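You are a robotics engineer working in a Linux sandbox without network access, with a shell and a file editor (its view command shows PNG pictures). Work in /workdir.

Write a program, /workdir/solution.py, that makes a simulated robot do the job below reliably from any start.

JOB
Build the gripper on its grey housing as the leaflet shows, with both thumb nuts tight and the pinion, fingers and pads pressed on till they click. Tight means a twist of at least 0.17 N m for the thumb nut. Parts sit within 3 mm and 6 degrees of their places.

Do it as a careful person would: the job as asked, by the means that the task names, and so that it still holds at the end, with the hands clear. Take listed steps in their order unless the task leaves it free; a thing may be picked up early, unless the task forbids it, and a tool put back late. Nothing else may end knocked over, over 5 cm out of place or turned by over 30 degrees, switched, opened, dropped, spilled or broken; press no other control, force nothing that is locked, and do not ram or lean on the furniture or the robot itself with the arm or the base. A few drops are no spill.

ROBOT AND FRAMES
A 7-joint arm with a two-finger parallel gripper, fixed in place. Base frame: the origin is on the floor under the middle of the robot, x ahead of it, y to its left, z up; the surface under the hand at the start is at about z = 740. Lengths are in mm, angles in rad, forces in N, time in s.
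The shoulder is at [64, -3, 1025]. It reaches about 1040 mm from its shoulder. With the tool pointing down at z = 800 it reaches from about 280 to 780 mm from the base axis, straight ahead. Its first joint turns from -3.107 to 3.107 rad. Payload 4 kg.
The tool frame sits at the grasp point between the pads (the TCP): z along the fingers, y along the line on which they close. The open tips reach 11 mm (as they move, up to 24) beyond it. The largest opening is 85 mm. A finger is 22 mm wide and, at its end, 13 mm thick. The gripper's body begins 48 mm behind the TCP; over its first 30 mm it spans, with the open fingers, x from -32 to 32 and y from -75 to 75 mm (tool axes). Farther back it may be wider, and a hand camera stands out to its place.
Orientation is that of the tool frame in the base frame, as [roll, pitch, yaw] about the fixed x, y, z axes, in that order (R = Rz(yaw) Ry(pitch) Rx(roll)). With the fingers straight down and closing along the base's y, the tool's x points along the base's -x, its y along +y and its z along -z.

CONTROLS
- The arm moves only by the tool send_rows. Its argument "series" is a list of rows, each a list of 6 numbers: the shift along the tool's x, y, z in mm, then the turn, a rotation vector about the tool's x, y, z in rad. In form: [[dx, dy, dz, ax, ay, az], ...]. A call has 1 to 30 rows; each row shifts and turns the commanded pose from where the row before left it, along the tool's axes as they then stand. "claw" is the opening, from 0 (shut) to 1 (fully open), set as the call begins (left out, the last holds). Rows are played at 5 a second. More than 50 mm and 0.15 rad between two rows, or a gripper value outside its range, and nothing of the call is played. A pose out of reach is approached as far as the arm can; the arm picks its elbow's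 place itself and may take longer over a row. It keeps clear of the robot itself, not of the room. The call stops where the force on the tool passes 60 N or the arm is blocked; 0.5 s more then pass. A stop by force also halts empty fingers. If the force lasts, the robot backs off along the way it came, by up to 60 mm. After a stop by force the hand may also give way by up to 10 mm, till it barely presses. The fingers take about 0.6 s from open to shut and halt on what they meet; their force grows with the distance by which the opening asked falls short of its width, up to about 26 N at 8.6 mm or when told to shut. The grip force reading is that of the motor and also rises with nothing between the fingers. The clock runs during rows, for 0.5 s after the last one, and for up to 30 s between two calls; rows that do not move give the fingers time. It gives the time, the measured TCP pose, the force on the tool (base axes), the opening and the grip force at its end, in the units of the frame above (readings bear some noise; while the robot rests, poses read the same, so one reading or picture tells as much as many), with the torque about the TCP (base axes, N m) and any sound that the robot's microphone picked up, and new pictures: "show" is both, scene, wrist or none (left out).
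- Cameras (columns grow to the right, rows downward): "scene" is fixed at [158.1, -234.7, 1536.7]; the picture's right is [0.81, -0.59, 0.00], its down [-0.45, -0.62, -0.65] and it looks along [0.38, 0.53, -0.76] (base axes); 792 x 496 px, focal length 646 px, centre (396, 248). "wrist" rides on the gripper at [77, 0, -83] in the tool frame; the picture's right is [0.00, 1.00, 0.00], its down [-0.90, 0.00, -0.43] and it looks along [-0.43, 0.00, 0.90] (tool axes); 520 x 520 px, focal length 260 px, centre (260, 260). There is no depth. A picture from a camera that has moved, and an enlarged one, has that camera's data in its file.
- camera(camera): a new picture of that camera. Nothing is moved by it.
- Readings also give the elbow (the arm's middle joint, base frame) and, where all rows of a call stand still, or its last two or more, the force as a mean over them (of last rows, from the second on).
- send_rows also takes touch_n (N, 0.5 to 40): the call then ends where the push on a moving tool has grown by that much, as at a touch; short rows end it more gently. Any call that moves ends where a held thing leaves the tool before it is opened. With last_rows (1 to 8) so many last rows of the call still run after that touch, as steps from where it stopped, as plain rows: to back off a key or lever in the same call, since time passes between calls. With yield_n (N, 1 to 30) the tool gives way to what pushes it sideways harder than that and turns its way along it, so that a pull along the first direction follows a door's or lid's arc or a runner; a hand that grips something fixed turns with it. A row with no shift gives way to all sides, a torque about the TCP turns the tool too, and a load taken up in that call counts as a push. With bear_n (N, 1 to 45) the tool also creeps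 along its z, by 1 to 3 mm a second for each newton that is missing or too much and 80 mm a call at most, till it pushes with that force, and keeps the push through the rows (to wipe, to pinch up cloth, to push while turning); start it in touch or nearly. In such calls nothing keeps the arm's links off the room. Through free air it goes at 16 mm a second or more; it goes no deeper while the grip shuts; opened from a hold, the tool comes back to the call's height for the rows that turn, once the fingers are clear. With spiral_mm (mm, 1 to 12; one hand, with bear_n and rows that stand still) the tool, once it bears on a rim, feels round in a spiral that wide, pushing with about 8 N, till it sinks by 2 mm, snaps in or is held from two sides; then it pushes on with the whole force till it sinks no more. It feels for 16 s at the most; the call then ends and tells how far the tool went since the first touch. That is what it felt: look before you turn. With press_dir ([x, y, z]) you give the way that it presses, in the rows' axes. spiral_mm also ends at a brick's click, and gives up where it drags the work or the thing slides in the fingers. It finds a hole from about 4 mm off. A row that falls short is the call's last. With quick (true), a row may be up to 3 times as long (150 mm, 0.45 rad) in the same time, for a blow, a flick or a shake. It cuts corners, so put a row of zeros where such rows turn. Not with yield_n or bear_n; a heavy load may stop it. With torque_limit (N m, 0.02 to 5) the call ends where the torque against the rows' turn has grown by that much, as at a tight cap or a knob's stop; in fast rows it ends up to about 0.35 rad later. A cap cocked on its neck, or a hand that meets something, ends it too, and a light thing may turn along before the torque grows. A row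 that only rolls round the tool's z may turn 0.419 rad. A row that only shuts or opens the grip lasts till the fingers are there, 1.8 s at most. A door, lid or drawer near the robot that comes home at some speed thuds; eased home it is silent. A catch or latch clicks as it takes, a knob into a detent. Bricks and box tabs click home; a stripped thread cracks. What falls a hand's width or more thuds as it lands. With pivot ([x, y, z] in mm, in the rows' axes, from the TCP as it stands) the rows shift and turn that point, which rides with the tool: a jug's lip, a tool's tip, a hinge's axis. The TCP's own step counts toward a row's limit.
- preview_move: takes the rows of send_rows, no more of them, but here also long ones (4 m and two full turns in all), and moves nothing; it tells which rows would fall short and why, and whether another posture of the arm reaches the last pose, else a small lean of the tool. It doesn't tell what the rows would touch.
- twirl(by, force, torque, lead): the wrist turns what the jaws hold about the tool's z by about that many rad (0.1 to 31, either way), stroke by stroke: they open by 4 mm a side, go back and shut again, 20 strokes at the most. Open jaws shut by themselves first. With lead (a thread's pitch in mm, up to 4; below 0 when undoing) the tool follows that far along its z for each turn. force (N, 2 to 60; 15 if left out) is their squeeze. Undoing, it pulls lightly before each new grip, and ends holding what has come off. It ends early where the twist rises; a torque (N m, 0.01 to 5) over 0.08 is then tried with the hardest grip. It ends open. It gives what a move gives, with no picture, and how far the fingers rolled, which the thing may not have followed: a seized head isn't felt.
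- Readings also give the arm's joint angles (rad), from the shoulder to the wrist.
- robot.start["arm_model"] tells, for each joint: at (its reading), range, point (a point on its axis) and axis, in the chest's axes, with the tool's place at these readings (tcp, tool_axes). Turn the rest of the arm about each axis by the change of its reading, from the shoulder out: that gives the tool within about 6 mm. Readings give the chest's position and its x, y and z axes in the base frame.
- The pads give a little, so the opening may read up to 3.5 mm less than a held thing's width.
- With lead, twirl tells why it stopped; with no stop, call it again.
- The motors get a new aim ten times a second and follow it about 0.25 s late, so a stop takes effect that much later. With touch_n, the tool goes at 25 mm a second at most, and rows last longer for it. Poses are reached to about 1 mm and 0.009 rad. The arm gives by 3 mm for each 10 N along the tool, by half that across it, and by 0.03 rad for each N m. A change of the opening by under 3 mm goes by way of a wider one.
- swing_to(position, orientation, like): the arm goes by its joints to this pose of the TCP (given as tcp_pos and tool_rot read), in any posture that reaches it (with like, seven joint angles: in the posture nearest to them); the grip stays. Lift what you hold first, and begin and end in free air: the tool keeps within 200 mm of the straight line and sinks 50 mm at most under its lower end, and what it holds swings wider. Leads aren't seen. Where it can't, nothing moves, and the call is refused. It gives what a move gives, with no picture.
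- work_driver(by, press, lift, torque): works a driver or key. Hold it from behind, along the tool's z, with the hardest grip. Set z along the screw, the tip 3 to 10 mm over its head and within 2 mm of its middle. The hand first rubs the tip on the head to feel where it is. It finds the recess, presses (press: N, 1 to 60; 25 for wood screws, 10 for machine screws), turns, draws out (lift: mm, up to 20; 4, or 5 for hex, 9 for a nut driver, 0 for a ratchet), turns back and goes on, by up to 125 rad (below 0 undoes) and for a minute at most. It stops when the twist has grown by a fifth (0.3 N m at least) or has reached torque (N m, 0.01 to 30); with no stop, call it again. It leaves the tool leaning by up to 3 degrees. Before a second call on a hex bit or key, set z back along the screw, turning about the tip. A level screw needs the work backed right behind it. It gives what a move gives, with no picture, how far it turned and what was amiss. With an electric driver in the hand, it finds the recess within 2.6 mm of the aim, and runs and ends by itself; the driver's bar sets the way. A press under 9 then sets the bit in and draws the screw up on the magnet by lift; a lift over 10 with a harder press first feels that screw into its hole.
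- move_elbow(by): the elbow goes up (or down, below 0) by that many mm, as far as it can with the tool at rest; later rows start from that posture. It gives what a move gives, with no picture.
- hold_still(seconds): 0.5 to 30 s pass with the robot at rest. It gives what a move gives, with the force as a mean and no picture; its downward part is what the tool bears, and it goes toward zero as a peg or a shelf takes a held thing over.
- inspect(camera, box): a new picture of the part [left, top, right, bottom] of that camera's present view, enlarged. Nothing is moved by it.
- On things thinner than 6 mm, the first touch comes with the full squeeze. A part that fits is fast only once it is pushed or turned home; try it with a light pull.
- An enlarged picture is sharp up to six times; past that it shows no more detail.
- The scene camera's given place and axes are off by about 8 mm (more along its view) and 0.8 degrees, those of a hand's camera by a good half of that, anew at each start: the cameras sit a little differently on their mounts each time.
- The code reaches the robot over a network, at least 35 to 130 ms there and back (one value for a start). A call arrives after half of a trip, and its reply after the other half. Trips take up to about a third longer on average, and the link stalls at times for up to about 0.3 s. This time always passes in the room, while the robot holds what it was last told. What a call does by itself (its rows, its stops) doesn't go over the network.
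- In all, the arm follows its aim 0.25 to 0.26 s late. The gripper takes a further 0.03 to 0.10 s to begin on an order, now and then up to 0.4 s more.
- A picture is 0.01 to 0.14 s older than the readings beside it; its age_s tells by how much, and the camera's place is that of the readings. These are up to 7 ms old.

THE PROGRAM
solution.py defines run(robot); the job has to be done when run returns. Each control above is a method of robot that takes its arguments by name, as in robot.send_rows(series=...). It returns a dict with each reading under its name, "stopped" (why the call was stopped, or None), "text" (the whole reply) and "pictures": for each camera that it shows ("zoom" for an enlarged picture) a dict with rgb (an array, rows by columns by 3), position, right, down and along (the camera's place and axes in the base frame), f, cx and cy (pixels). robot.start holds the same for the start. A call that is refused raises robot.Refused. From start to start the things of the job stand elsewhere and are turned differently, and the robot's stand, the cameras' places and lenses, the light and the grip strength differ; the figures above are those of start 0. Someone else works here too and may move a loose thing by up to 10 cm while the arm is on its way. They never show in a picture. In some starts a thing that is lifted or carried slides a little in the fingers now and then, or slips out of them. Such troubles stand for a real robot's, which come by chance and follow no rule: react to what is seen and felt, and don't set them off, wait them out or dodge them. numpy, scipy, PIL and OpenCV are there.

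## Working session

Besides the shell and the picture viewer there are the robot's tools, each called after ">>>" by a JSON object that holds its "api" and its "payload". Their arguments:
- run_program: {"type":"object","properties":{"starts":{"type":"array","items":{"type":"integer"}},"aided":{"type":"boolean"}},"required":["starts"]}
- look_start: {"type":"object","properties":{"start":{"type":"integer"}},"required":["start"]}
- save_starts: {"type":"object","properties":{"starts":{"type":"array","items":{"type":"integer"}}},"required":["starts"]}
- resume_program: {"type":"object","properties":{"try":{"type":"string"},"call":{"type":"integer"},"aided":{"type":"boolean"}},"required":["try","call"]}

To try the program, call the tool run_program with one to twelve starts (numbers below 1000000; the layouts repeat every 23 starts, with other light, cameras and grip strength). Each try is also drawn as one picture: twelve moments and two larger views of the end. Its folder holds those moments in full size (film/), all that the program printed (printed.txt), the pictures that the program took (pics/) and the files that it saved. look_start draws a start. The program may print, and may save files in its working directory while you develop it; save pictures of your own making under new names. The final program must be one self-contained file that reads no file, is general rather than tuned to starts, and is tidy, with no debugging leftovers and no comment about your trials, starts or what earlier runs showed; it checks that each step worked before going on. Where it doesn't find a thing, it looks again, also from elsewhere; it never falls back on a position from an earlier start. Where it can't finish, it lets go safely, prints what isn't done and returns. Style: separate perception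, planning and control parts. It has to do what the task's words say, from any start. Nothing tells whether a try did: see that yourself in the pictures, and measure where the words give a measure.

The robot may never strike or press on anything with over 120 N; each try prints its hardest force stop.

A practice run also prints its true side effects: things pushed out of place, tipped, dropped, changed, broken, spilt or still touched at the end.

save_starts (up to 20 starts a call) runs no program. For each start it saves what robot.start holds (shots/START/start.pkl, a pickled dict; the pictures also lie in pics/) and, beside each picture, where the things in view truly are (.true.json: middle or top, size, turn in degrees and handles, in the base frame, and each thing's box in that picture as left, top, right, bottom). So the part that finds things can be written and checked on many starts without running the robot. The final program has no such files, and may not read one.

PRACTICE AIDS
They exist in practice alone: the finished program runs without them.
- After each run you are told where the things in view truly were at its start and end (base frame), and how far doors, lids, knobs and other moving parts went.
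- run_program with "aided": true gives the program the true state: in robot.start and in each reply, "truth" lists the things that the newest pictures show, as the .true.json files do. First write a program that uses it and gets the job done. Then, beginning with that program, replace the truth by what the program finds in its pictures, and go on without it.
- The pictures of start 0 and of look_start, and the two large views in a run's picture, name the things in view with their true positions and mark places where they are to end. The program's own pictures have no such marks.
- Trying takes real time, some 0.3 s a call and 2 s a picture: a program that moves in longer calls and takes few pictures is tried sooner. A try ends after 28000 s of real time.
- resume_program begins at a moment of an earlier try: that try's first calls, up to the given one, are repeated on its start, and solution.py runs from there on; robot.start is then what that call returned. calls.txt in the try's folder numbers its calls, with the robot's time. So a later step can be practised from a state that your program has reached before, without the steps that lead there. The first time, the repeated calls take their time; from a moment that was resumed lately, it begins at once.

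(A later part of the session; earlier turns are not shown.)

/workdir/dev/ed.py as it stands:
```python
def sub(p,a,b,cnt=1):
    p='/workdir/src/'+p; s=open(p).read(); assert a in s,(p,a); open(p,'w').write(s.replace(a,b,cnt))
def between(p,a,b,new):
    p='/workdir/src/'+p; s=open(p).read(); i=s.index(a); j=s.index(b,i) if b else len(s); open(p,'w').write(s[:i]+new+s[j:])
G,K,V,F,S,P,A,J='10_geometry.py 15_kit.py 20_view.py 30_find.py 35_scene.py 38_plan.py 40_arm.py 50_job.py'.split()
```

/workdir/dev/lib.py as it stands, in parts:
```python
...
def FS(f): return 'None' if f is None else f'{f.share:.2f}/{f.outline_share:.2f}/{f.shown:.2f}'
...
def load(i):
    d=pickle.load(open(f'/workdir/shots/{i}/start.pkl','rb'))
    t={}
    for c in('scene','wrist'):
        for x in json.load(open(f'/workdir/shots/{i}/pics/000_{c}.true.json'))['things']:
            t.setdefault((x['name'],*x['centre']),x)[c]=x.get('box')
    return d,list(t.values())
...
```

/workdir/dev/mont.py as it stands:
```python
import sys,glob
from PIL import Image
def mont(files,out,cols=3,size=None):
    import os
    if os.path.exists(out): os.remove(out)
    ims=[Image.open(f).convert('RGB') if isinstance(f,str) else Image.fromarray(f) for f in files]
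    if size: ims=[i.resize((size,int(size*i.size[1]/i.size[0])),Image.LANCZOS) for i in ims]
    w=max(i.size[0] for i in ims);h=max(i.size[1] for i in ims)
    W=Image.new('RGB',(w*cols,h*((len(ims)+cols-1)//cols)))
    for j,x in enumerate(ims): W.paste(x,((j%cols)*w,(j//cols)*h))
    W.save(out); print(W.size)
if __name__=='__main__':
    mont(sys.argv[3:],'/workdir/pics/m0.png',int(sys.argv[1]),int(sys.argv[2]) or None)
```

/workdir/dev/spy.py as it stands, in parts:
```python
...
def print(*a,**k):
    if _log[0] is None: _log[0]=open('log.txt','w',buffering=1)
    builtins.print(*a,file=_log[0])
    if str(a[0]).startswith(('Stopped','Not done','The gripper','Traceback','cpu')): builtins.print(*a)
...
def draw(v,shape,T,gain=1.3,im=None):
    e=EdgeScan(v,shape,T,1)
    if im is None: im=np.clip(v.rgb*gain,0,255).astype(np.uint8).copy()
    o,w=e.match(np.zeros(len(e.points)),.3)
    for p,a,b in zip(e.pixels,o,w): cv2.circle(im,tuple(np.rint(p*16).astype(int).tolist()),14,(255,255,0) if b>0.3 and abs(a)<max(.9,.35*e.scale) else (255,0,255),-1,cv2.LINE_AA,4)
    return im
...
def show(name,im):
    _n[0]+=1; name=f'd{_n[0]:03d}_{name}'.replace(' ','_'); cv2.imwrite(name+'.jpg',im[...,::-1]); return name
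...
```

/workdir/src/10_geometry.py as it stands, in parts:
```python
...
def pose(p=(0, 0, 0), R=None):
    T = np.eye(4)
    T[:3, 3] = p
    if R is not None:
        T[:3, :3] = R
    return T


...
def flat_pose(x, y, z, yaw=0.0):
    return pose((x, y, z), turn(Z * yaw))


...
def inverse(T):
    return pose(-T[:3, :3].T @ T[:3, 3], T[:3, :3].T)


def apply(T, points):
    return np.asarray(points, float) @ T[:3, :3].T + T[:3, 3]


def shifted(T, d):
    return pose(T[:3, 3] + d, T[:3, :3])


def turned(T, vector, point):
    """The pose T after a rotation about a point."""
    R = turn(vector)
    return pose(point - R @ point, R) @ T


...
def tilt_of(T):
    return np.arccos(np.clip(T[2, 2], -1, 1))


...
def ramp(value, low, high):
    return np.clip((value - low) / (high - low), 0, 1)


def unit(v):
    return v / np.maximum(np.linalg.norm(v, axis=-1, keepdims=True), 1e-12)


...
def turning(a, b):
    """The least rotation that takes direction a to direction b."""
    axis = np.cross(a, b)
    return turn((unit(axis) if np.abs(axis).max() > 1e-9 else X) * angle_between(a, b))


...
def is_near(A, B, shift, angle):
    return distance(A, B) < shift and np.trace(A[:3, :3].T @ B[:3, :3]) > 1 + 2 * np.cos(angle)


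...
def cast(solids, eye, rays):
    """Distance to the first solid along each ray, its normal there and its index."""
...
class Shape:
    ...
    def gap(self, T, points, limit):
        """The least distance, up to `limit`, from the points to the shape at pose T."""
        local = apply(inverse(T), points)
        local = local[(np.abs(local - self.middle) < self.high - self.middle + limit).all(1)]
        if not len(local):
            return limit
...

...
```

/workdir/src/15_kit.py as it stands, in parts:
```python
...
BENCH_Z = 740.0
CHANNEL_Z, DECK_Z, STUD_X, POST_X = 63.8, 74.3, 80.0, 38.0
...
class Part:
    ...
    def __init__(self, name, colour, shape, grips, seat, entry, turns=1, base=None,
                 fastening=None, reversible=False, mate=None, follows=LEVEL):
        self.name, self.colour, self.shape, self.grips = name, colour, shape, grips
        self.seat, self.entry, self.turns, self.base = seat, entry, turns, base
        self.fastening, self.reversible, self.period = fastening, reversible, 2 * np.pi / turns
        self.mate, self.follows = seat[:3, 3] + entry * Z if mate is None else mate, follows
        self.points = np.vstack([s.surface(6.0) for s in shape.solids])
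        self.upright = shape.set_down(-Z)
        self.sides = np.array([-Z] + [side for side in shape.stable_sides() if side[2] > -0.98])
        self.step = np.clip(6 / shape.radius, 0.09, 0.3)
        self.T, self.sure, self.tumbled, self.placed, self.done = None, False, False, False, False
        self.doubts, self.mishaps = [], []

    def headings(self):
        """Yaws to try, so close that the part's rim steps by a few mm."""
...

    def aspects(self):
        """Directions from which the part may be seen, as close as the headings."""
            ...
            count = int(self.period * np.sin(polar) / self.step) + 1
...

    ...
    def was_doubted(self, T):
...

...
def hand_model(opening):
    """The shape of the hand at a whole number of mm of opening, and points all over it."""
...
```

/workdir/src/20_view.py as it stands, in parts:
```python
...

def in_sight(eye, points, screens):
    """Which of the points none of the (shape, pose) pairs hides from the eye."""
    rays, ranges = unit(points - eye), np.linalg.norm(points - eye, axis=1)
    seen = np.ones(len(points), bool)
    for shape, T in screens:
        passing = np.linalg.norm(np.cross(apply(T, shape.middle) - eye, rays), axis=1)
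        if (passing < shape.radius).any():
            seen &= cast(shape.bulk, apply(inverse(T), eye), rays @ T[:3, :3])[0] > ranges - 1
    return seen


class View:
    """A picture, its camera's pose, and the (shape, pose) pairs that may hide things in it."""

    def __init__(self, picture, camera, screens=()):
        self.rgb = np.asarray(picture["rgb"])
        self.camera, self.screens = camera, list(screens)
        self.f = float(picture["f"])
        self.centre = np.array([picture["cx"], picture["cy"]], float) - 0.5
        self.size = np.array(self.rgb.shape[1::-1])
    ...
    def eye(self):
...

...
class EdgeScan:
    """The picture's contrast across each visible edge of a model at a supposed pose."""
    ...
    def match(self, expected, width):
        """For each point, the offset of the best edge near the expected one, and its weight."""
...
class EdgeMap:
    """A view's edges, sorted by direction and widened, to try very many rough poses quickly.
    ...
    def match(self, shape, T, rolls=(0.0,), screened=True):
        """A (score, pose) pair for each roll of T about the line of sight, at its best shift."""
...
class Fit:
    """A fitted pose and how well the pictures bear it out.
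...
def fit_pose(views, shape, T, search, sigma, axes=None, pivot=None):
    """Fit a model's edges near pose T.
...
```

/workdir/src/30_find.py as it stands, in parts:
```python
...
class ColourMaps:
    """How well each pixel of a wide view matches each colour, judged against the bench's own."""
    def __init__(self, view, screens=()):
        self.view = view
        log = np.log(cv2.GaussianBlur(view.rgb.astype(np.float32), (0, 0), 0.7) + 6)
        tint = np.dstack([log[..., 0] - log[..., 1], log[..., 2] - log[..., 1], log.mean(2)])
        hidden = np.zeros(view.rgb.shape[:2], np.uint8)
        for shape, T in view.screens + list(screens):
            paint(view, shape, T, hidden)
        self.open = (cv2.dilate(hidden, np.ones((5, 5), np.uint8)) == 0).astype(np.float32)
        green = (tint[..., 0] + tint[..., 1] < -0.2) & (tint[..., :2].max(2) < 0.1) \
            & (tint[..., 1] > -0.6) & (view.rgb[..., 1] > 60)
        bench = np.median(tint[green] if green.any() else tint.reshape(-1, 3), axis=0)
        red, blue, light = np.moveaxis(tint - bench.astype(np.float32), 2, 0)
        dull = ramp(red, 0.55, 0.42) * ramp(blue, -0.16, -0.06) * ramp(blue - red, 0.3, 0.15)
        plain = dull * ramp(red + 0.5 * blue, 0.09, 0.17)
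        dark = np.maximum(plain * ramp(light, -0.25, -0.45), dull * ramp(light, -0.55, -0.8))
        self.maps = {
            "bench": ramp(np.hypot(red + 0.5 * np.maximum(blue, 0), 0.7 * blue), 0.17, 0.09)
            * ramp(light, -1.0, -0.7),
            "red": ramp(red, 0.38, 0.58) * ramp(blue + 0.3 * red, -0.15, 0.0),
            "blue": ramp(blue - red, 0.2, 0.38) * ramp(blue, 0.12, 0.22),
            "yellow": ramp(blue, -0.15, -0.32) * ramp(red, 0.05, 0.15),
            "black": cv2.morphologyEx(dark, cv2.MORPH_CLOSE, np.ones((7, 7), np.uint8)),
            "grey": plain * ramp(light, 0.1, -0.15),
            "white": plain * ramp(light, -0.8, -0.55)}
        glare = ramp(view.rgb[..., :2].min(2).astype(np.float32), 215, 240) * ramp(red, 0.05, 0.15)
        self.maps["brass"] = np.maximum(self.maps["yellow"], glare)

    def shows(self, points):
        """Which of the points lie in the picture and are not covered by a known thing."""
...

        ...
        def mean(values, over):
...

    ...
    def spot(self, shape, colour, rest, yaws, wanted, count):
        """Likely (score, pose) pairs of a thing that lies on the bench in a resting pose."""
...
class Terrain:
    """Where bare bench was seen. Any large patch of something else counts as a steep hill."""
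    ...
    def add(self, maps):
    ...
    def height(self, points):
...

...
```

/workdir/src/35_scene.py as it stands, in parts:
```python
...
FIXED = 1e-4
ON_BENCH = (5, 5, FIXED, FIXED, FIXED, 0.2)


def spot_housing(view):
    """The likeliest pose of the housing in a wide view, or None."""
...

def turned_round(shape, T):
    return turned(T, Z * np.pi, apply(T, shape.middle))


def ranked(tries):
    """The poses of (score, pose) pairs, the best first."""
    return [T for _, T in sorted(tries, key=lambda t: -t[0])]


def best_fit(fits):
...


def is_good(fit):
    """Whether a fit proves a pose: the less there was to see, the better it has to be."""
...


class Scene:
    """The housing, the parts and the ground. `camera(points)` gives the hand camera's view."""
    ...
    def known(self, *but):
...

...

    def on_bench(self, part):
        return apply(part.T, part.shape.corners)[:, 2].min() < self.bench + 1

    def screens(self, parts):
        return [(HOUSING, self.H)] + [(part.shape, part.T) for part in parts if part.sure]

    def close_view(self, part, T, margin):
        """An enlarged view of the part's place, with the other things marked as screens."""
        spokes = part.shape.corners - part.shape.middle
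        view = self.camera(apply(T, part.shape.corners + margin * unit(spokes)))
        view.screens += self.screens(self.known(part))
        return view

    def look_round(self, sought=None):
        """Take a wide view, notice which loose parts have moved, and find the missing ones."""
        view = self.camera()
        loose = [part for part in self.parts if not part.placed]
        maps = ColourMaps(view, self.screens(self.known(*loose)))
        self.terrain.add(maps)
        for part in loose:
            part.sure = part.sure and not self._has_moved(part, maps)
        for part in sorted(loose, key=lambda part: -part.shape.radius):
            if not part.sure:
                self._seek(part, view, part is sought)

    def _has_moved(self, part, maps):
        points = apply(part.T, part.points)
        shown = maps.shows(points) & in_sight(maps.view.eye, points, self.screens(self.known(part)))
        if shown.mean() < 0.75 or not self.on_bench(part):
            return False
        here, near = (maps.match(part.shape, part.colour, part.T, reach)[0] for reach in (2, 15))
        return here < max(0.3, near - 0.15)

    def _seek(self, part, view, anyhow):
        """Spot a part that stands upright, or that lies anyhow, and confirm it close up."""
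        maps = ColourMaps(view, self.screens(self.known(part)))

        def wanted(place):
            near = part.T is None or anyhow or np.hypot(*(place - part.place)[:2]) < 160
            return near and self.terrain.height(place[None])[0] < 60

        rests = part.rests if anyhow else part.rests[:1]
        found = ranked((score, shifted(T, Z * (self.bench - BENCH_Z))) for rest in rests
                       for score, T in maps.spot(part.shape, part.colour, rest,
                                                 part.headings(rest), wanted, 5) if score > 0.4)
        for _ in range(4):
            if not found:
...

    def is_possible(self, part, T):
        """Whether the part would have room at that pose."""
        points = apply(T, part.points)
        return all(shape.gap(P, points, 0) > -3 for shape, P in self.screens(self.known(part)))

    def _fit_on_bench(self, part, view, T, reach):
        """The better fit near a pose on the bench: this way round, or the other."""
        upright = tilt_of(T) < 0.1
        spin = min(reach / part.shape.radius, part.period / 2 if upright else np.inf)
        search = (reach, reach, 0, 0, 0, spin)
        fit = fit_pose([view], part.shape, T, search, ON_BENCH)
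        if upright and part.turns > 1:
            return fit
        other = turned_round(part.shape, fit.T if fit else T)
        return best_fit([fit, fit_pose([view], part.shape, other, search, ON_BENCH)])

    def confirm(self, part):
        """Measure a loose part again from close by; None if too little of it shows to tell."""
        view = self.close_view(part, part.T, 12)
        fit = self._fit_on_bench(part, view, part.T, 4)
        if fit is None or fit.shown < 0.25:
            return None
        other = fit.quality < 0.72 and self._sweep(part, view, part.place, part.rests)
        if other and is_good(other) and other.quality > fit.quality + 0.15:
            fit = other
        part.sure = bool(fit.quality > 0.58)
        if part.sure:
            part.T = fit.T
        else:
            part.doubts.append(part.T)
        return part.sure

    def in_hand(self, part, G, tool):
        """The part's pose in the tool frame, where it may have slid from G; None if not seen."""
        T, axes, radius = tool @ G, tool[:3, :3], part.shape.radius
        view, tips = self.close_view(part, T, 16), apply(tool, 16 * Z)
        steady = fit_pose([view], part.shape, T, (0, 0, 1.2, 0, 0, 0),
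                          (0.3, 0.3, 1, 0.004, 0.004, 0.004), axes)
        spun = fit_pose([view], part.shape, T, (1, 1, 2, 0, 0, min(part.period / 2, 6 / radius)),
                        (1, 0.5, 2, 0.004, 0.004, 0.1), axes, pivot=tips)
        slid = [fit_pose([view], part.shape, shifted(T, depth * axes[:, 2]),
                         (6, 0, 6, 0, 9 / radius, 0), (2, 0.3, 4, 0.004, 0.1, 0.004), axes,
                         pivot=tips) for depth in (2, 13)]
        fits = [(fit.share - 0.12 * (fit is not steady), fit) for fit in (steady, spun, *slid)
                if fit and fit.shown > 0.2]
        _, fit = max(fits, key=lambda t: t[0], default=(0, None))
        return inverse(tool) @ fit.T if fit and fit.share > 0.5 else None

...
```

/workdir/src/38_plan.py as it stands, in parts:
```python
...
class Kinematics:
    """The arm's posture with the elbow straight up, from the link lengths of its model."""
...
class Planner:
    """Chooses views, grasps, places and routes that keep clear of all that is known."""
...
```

View /workdir/pics/a.png

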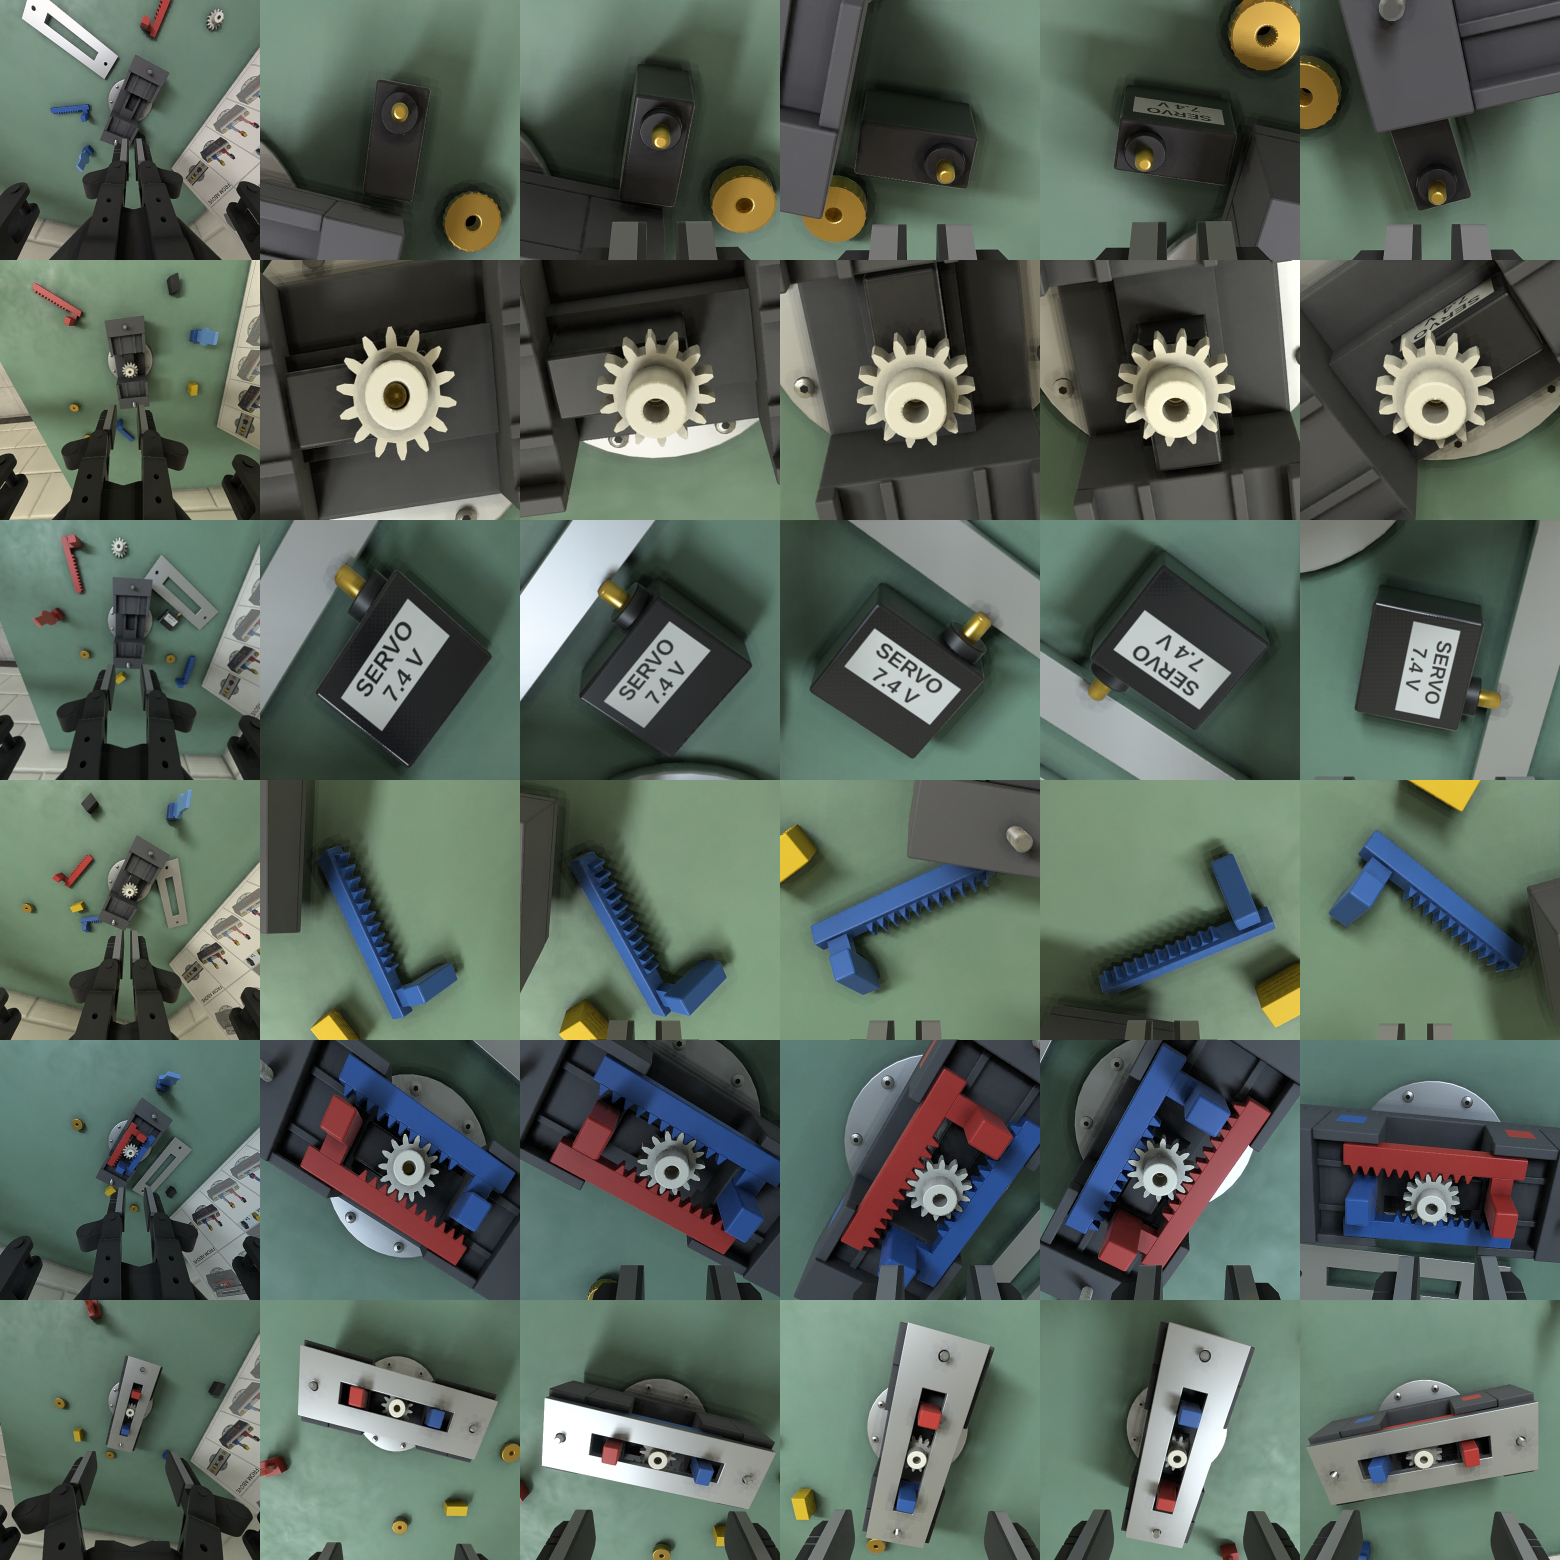

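```bash
cd /workdir/dev; cat > /tmp/e4.py <<'EOF'
from ed import *
sub(F,'''            "white": plain * ramp(light, -0.8, -0.55)}''','''            "white": plain * ramp(light, -0.8, -0.55),
            "bright": plain * ramp(light, -0.35, -0.1)}''')
sub(S,'''ON_BENCH = (5, 5, FIXED, FIXED, FIXED, 0.2)
''','''ON_BENCH = (5, 5, FIXED, FIXED, FIXED, 0.2)
ANYHOW = (5, 5, 5, 0.2, 0.2, 0.2)
LOOKS_LIKE = {"yellow": "brass", "brass": "yellow"}
''')
between(S,'def turned_round','def ranked','''def turned_round(shape, T, axis=Z):
    return turned(T, axis * np.pi, apply(T, shape.middle))


''')
between(S,'    def close_view','    def is_possible','''    def close_view(self, part, T, margin):
        """An enlarged view of the part's place, with the other things marked as screens."""
        spokes = part.shape.corners - part.shape.middle
        return self._view_of(part, apply(T, part.shape.corners + margin * unit(spokes)))

    def _view_of(self, part, points):
        view = self.camera(points)
        view.screens += self.screens(self.known(part))
        return view

    # Parts that stand upright on the bench

    def look_round(self):
        """Take a wide view, notice which loose parts have moved, and find the missing ones."""
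        view = self.camera()
        loose = [part for part in self.parts if not (part.placed or part.tumbled)]
        maps = ColourMaps(view, self.screens(self.known(*loose)))
        self.terrain.add(maps)
        for part in loose:
            if part.sure and self._seems_moved(part, maps):
                part.sure = self.confirm(part) is not False
        for part in sorted(loose, key=lambda part: -part.shape.radius):
            if not part.sure:
                self._seek(part, view)

    def _seems_moved(self, part, maps):
        points = apply(part.T, part.points)
        shown = maps.shows(points) & in_sight(maps.view.eye, points, self.screens(self.known(part)))
        if shown.mean() < 0.75:
            return False
        here, near = (maps.match(part.shape, part.colour, part.T, reach)[0] for reach in (2, 15))
        return here < max(0.3, near - 0.15)

    def _seek(self, part, view):
        """Spot a part by its colour and outline, and confirm it close up."""
        def wanted(place):
            near = part.T is None or np.hypot(*(place - part.place)[:2]) < 160
            return near and self.terrain.height(place[None])[0] < 60

        maps = ColourMaps(view, self.screens(self.known(part)))
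        spots = maps.spot(part.shape, part.colour, part.upright, part.headings(), wanted, 5)
        for score, T in spots[:4]:
            fit = score > 0.4 and self._tell_pose(part, shifted(T, Z * (self.bench - BENCH_Z)), 7)
            if fit and is_good(fit) and not (fit.quality < 0.78 and part.was_doubted(fit.T)):
                part.T, part.sure = fit.T, True
                return

    def _tell_pose(self, part, T, reach):
        """The fit near a guess or, if that is poor, a much better one at any heading near by."""
        view, place = self.close_view(part, T, 3 * reach), apply(T, part.shape.middle)
        fit = self._fit_on_bench(part, view, T, reach)
        if (fit and fit.quality > 0.72) or part.tumbled:
            return fit
        edges, upright = EdgeMap(view, place, 22), shifted(part.upright, Z * self.bench)
        tries = [edges.match(part.shape, flat_pose(*place[:2], 0, yaw) @ upright)[0]
                 for yaw in part.headings()]
        other = best_fit(self._fit_on_bench(part, view, T, 3) for T in ranked(tries)[:2])
        return other if is_good(other) and (not fit or other.quality > fit.quality + 0.1) else fit

''')
between(S,'    def _fit_on_bench','    def in_hand','''    def _fit_on_bench(self, part, view, T, reach):
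        """The better fit near a pose on the bench: this way round, or the other."""
        spin = min(reach / part.shape.radius, np.inf if part.tumbled else part.period / 2)
        search = (reach, reach, 0, 0, 0, spin)
        fits = [fit_pose([view], part.shape, T, search, ON_BENCH)]
        if part.turns == 1 and not part.tumbled:
            other = turned_round(part.shape, fits[0].T if fits[0] else T)
            fits.append(fit_pose([view], part.shape, other, search, ON_BENCH))
        return best_fit(fit for fit in fits if fit and self.is_possible(part, fit.T))

    def confirm(self, part):
        """Measure a loose part again from close by; None if too little of it shows to tell."""
        fit = self._tell_pose(part, part.T, 4)
        if fit and fit.shown < 0.25:
            return None
        part.sure = bool(fit and fit.quality > 0.58)
        if part.sure:
            part.T = fit.T
        else:
            part.doubts.append(part.T)
        return part.sure

    # Parts that have fallen, and may lie anyhow on anything

    def suspects(self, part):
        """Places, on the bench or on other things, where a wide view shows the part's colour."""
        view, size = self.camera(), np.median(part.shape.high - part.shape.low)
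        colours = part.colour, LOOKS_LIKE.get(part.colour)
        alike = self.screens(other for other in self.known(part) if other.colour in colours)
        maps = ColourMaps(view, alike[part.colour != "black":])
        seeds = maps.seeds("bright" if part.colour == "white" else part.colour, size, size / 2,
                           lambda place: self.terrain.height(place[None])[0] < 60, 3)
        rays = [unit(seed - view.eye) for seed in seeds]
        ranges = [range_to(view.eye, ray[None], self.screens(self.known(part)))[0] for ray in rays]
        return [view.eye + ray * (far - size / 2) if far < np.inf else seed
                for seed, ray, far in zip(seeds, rays, ranges)]

    def hideouts(self, part):
        """Places along the top of the assembly, to search where the part's colour doesn't show."""
        count = int(STUD_X / part.leeway) + 1
        places = [apply(self.H, (x, 0, DECK_Z))
                  for x in (np.arange(count) - (count - 1) / 2) * 2 * part.leeway]
        return sorted(places, key=lambda place: np.linalg.norm(place - part.place))

    def view_round(self, part, place):
        """An enlarged view of all of the part, wherever near the place it may lie."""
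        spokes = (part.shape.radius + 0.7 * part.leeway) * np.vstack([np.eye(3), -np.eye(3)])
        return self._view_of(part, place + spokes)

    def identify(self, part, place, views):
        """Find the part's pose near a place from views of it from all sides; whether it's there."""
        guesses = [T for T in (part.T, self.H @ part.seat) if T is not None
                   and np.linalg.norm(apply(T, part.shape.middle) - place) < 2 * part.leeway]
        fit = best_fit(self._fit_anyhow(part, views, T, np.eye(3), 4, 12) for T in guesses)
        for view in views[:2]:
            if not (fit and fit.quality > 0.72):
                fit = best_fit([fit, *self._sweep(part, place, view, views)])
        if fit:
            flips = [turned_round(part.shape, fit.T, axis) for axis in fit.T[:3, :3].T]
            fit = best_fit([fit] + [self._fit_anyhow(part, views, T, T[:3, :3], 3, 14)
                                    for T in flips])
        if not is_good(fit):
            return False
        part.T, part.sure = fit.T, True
        if part.reversible and tilt_of(part.T) > np.pi / 2:
            part.T = turned_round(part.shape, part.T, part.T[:3, 0])
        part.tumbled = tilt_of(part.T) > 0.05 or part.T[2, 3] > self.bench + 1.2
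        return True

    def _sweep(self, part, place, view, views):
        """Fits from the poses, of all there are, that best match the edges in one view."""
        edges, ray = EdgeMap(view, place, part.leeway), unit(place - view.eye)
        rolls, tries, chosen = np.arange(0, 2 * np.pi, 0.75 * part.step), [], []
        for aspect in part.aspects():
            R = turning(aspect, -ray)
            matches = edges.match(part.shape, pose(place - R @ part.shape.middle, R), rolls, False)
            tries += sorted(matches, key=lambda t: -t[0])[:3]
        for T in ranked(tries)[:300]:
            if len(chosen) < 16 and not any(is_near(T, other, 8, 2 * part.step) for other in chosen):
                chosen.append(T)
        return [self._fit_anyhow(part, views, T, turning(Z, unit(T[:3, 3] - view.eye)), 1.5, 32)
                for T in chosen]

    def _fit_anyhow(self, part, views, T, axes, reach, depth):
        """The fit near a pose that is known least well along the last of the axes."""
        fits, spin = [], 0.8 * part.step
        for search in ((reach, reach, depth, 0, 0, 0), (0, 0, 0, spin, spin, spin),
                       (1.5, 1.5, 3, 0, 0, 0)):
            fit = fit_pose(views, part.shape, T, search, ANYHOW, axes)
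            if fit is None or fit.quality < 0.25:
                break
            T = fit.T
            fits.append(fit)
        return best_fit(fit for fit in fits if self.is_possible(part, fit.T))

    # Parts in the hand and on the assembly

''')
sub(S,'''        points = apply(T, part.points)
        return all(shape.gap(P, points, 0) > -3 for shape, P in self.screens(self.known(part)))''','''        points, things = apply(T, part.points), self.screens(self.known(part))
        if part.base and part.base.placed and is_near(T, self.H @ part.seat, part.entry + 3, np.pi):
            things = self.screens(self.known(part, part.base))
        return points[:, 2].min() > self.bench - 2.5 \\
            and all(shape.gap(P, points, 0) > -3.5 for shape, P in things)''')
between(V,'def in_sight','class View','''def range_to(eye, rays, screens):
    """How far along each ray the first of the (shape, pose) pairs is."""
    ranges = np.full(len(rays), np.inf)
    for shape, T in screens:
        passing = np.linalg.norm(np.cross(apply(T, shape.middle) - eye, rays), axis=1)
        if (passing < shape.radius).any():
            depths = cast(shape.bulk, apply(inverse(T), eye), rays @ T[:3, :3])[0]
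            ranges = np.minimum(ranges, depths)
    return ranges


def in_sight(eye, points, screens):
    return range_to(eye, unit(points - eye), screens) > np.linalg.norm(points - eye, axis=1) - 1


''')
sub(K,'''        self.step = np.clip(6 / shape.radius, 0.09, 0.3)
''','''        self.step, self.leeway = np.clip(6 / shape.radius, 0.09, 0.3), max(26, 0.55 * shape.radius)
''')
between(S,'    def on_bench(self','    def screens','')
EOF
PYTHONPATH=. python3 /tmp/e4.py; cat > tfall.py <<'EOF'
from lib import *
def unpack_state(st):
    sc=Scene(None); sc.H=st['H']; sc.terrain=Terrain(st['terrain'][0])
    sc.terrain.bare=np.unpackbits(st['terrain'][1])[:361*361].reshape(361,361); sc.terrain.heights=st['terrain'][2].astype(float)
    for p,x in zip(sc.parts,st['parts']): p.T,p.sure,p.placed,p.done=x[:4]
    return sc,Planner(Kinematics({'arm_model':st['model'],'chest position':st['chest']}),sc)
def mk(r):
    r=dict(r); r['rgb']=cv2.imdecode(r['rgb'],1); return View(r,r['camera'],[(hand_model(round(r['opening']))[0],r['tool'])])
if __name__=='__main__':
  ims=[]
  for f in sys.argv[1:]:
    d=pickle.load(gzip.open(f)); sc,pl=unpack_state(d['state']); part=sc.parts[d['k']]; c=np.array(d['truth']['centre'],float); part.tumbled=True
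    for w in d['wide']:
        sc.camera=lambda *a:mk(w); print('  suspects',[np.round(p-c).tolist() for p in sc.suspects(part)])
    views=[mk(r) for r in d['close']]; views=[views[i] for i in (0,1,2,3)]
    for v in views: v.screens+=sc.screens(sc.known(part))
    part.T=None; seat=part.seat; part.seat=shifted(seat,1000*Z) if 'NOSEAT' in __import__('os').environ else seat
    t=time.time(); ok=sc.identify(part,c+(8,-6,10),views)
    fit=ok and Fit(part.T,[EdgeScan(v,part.shape,part.T,1) for v in views])
    print(f,part.name,ok,f'{time.time()-t:.0f}s',ok and (FS(fit),np.round(part.place-c,1),round(np.degrees(tilt_of(part.T))),d['truth']['tilt'],part.tumbled),flush=True)
    if ok: ims.append(np.hstack([cv2.resize(draw(v,part.shape,part.T),(300,300),interpolation=cv2.INTER_AREA) for v in views]))
  cv2.imwrite('/workdir/pics/a.png',np.vstack(ims)[...,::-1])
EOF
cd /workdir; NOSEAT=1 timeout 550 python3 dev/tfall.py runs/026*/drop*
```

```text
  suspects [[2.0, 0.0, -4.0], [-14.0, 136.0, -4.0], [30.0, 283.0, -2.0]]
  suspects [[-269.0, 165.0, -4.0], [20.0, 284.0, 0.0], [-0.0, 28.0, -4.0]]
  suspects [[-3.0, 6.0, -4.0], [-43.0, -25.0, -4.0], [-12.0, 128.0, -4.0]]
runs/026_start0/drop0069.pkl.gz servo True 43s ('0.86/0.90/0.98', array([ 0.1, -0.4,  0.1]), 0, 0, np.False_)
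  suspects [[-112.0, -369.0, -61.0], [1.0, 4.0, 14.0], [35.0, 33.0, -56.0]]
  suspects [[-4.0, 4.0, 13.0], [-36.0, -26.0, -57.0], [-244.0, -224.0, -61.0]]
  suspects [[2.0, -6.0, 13.0], [-27.0, -36.0, -57.0], [283.0, 80.0, -61.0]]
runs/026_start1/drop0133.pkl.gz pinion True 100s ('0.89/0.91/0.97', array([ 0.2, -0. ,  0.3]), 0, 0, np.True_)
  suspects [[-59.0, -5.0, 9.0], [-313.0, -320.0, 9.0], [-25.0, -18.0, 9.0]]
  suspects [[-50.0, -3.0, 9.0], [-33.0, -11.0, 9.0], [-206.0, -418.0, 9.0]]
  suspects [[-350.0, -276.0, 9.0], [-40.0, -11.0, 9.0], [-659.0, 27.0, 9.0]]
runs/026_start11/drop0084.pkl.gz servo True 48s ('0.83/0.85/0.97', array([ 0.3,  0.4, -1.5]), 89, 89, np.True_)
  suspects [[-35.0, -11.0, 10.0], [20.0, 33.0, 10.0]]
  suspects [[-35.0, -9.0, 10.0]]
  suspects [[19.0, 32.0, 10.0], [-27.0, -28.0, 10.0], [-38.0, -9.0, 10.0]]
runs/026_start13/drop0122.pkl.gz blue rack True 290s ('0.65/0.77/0.97', array([ 0.6, -0.4,  2.1]), 133, 133, np.True_)
```

```bash
cd /workdir; wc -l src/*.py; ls dev dev/old runs | head -120
```

```text
   276 src/10_geometry.py
   214 src/15_kit.py
   294 src/20_view.py
   139 src/30_find.py
   308 src/35_scene.py
   440 src/38_plan.py
   119 src/40_arm.py
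   382 src/50_job.py
  2172 total
dev:
H.pkl
a1.py
a2.py
base0.py
build.sh
col.py
dbg.py
dims.py
dimstate.pkl
drops.py
e1.py
e2.py
e3.py
e4.py
e5.py
e6.py
e7.py
e8.py
e9.py
ed.py
fitdims.py
last.sh
lib.py
log.sh
mk.sh
mont.py
old
ortho.py
s17.py
spy.py
states.py
survey.py
t1.py
te.py
te2.py
tfall.py
th.py
tn.py
tn2.py
tn3.py
tn4.py
tp.py
tp2.py
tplan.py
tri.py

dev/old:
40_arm_old.py
src_024
src_v1

runs:
003_start0
004_start0
005_start0
006_start0
007_start0
008_start0
009_start0
010_start17
011_start17
012_start17
013_start17
014_start17
015_start17
016_start17
017_start17
018_start2
019_start2
019_start3
020_start1
020_start17
020_start22
020_start9
021_start0
021_start10
021_start11
021_start12
021_start4
021_start5
021_start6
021_start7
021_start8
022_start13
022_start14
022_start15
022_start16
022_start18
022_start19
022_start20
022_start21
023_start24
023_start32
023_start40
023_start45
024_start29
024_start31
024_start34
024_start35
024_start36
024_start39
024_start42
024_start44
025_start0
025_start1
025_start11
025_start2
025_start4
025_start5
026_start0
026_start1
026_start11
026_start12
026_start13
026_start2
026_start3
026_start4
```

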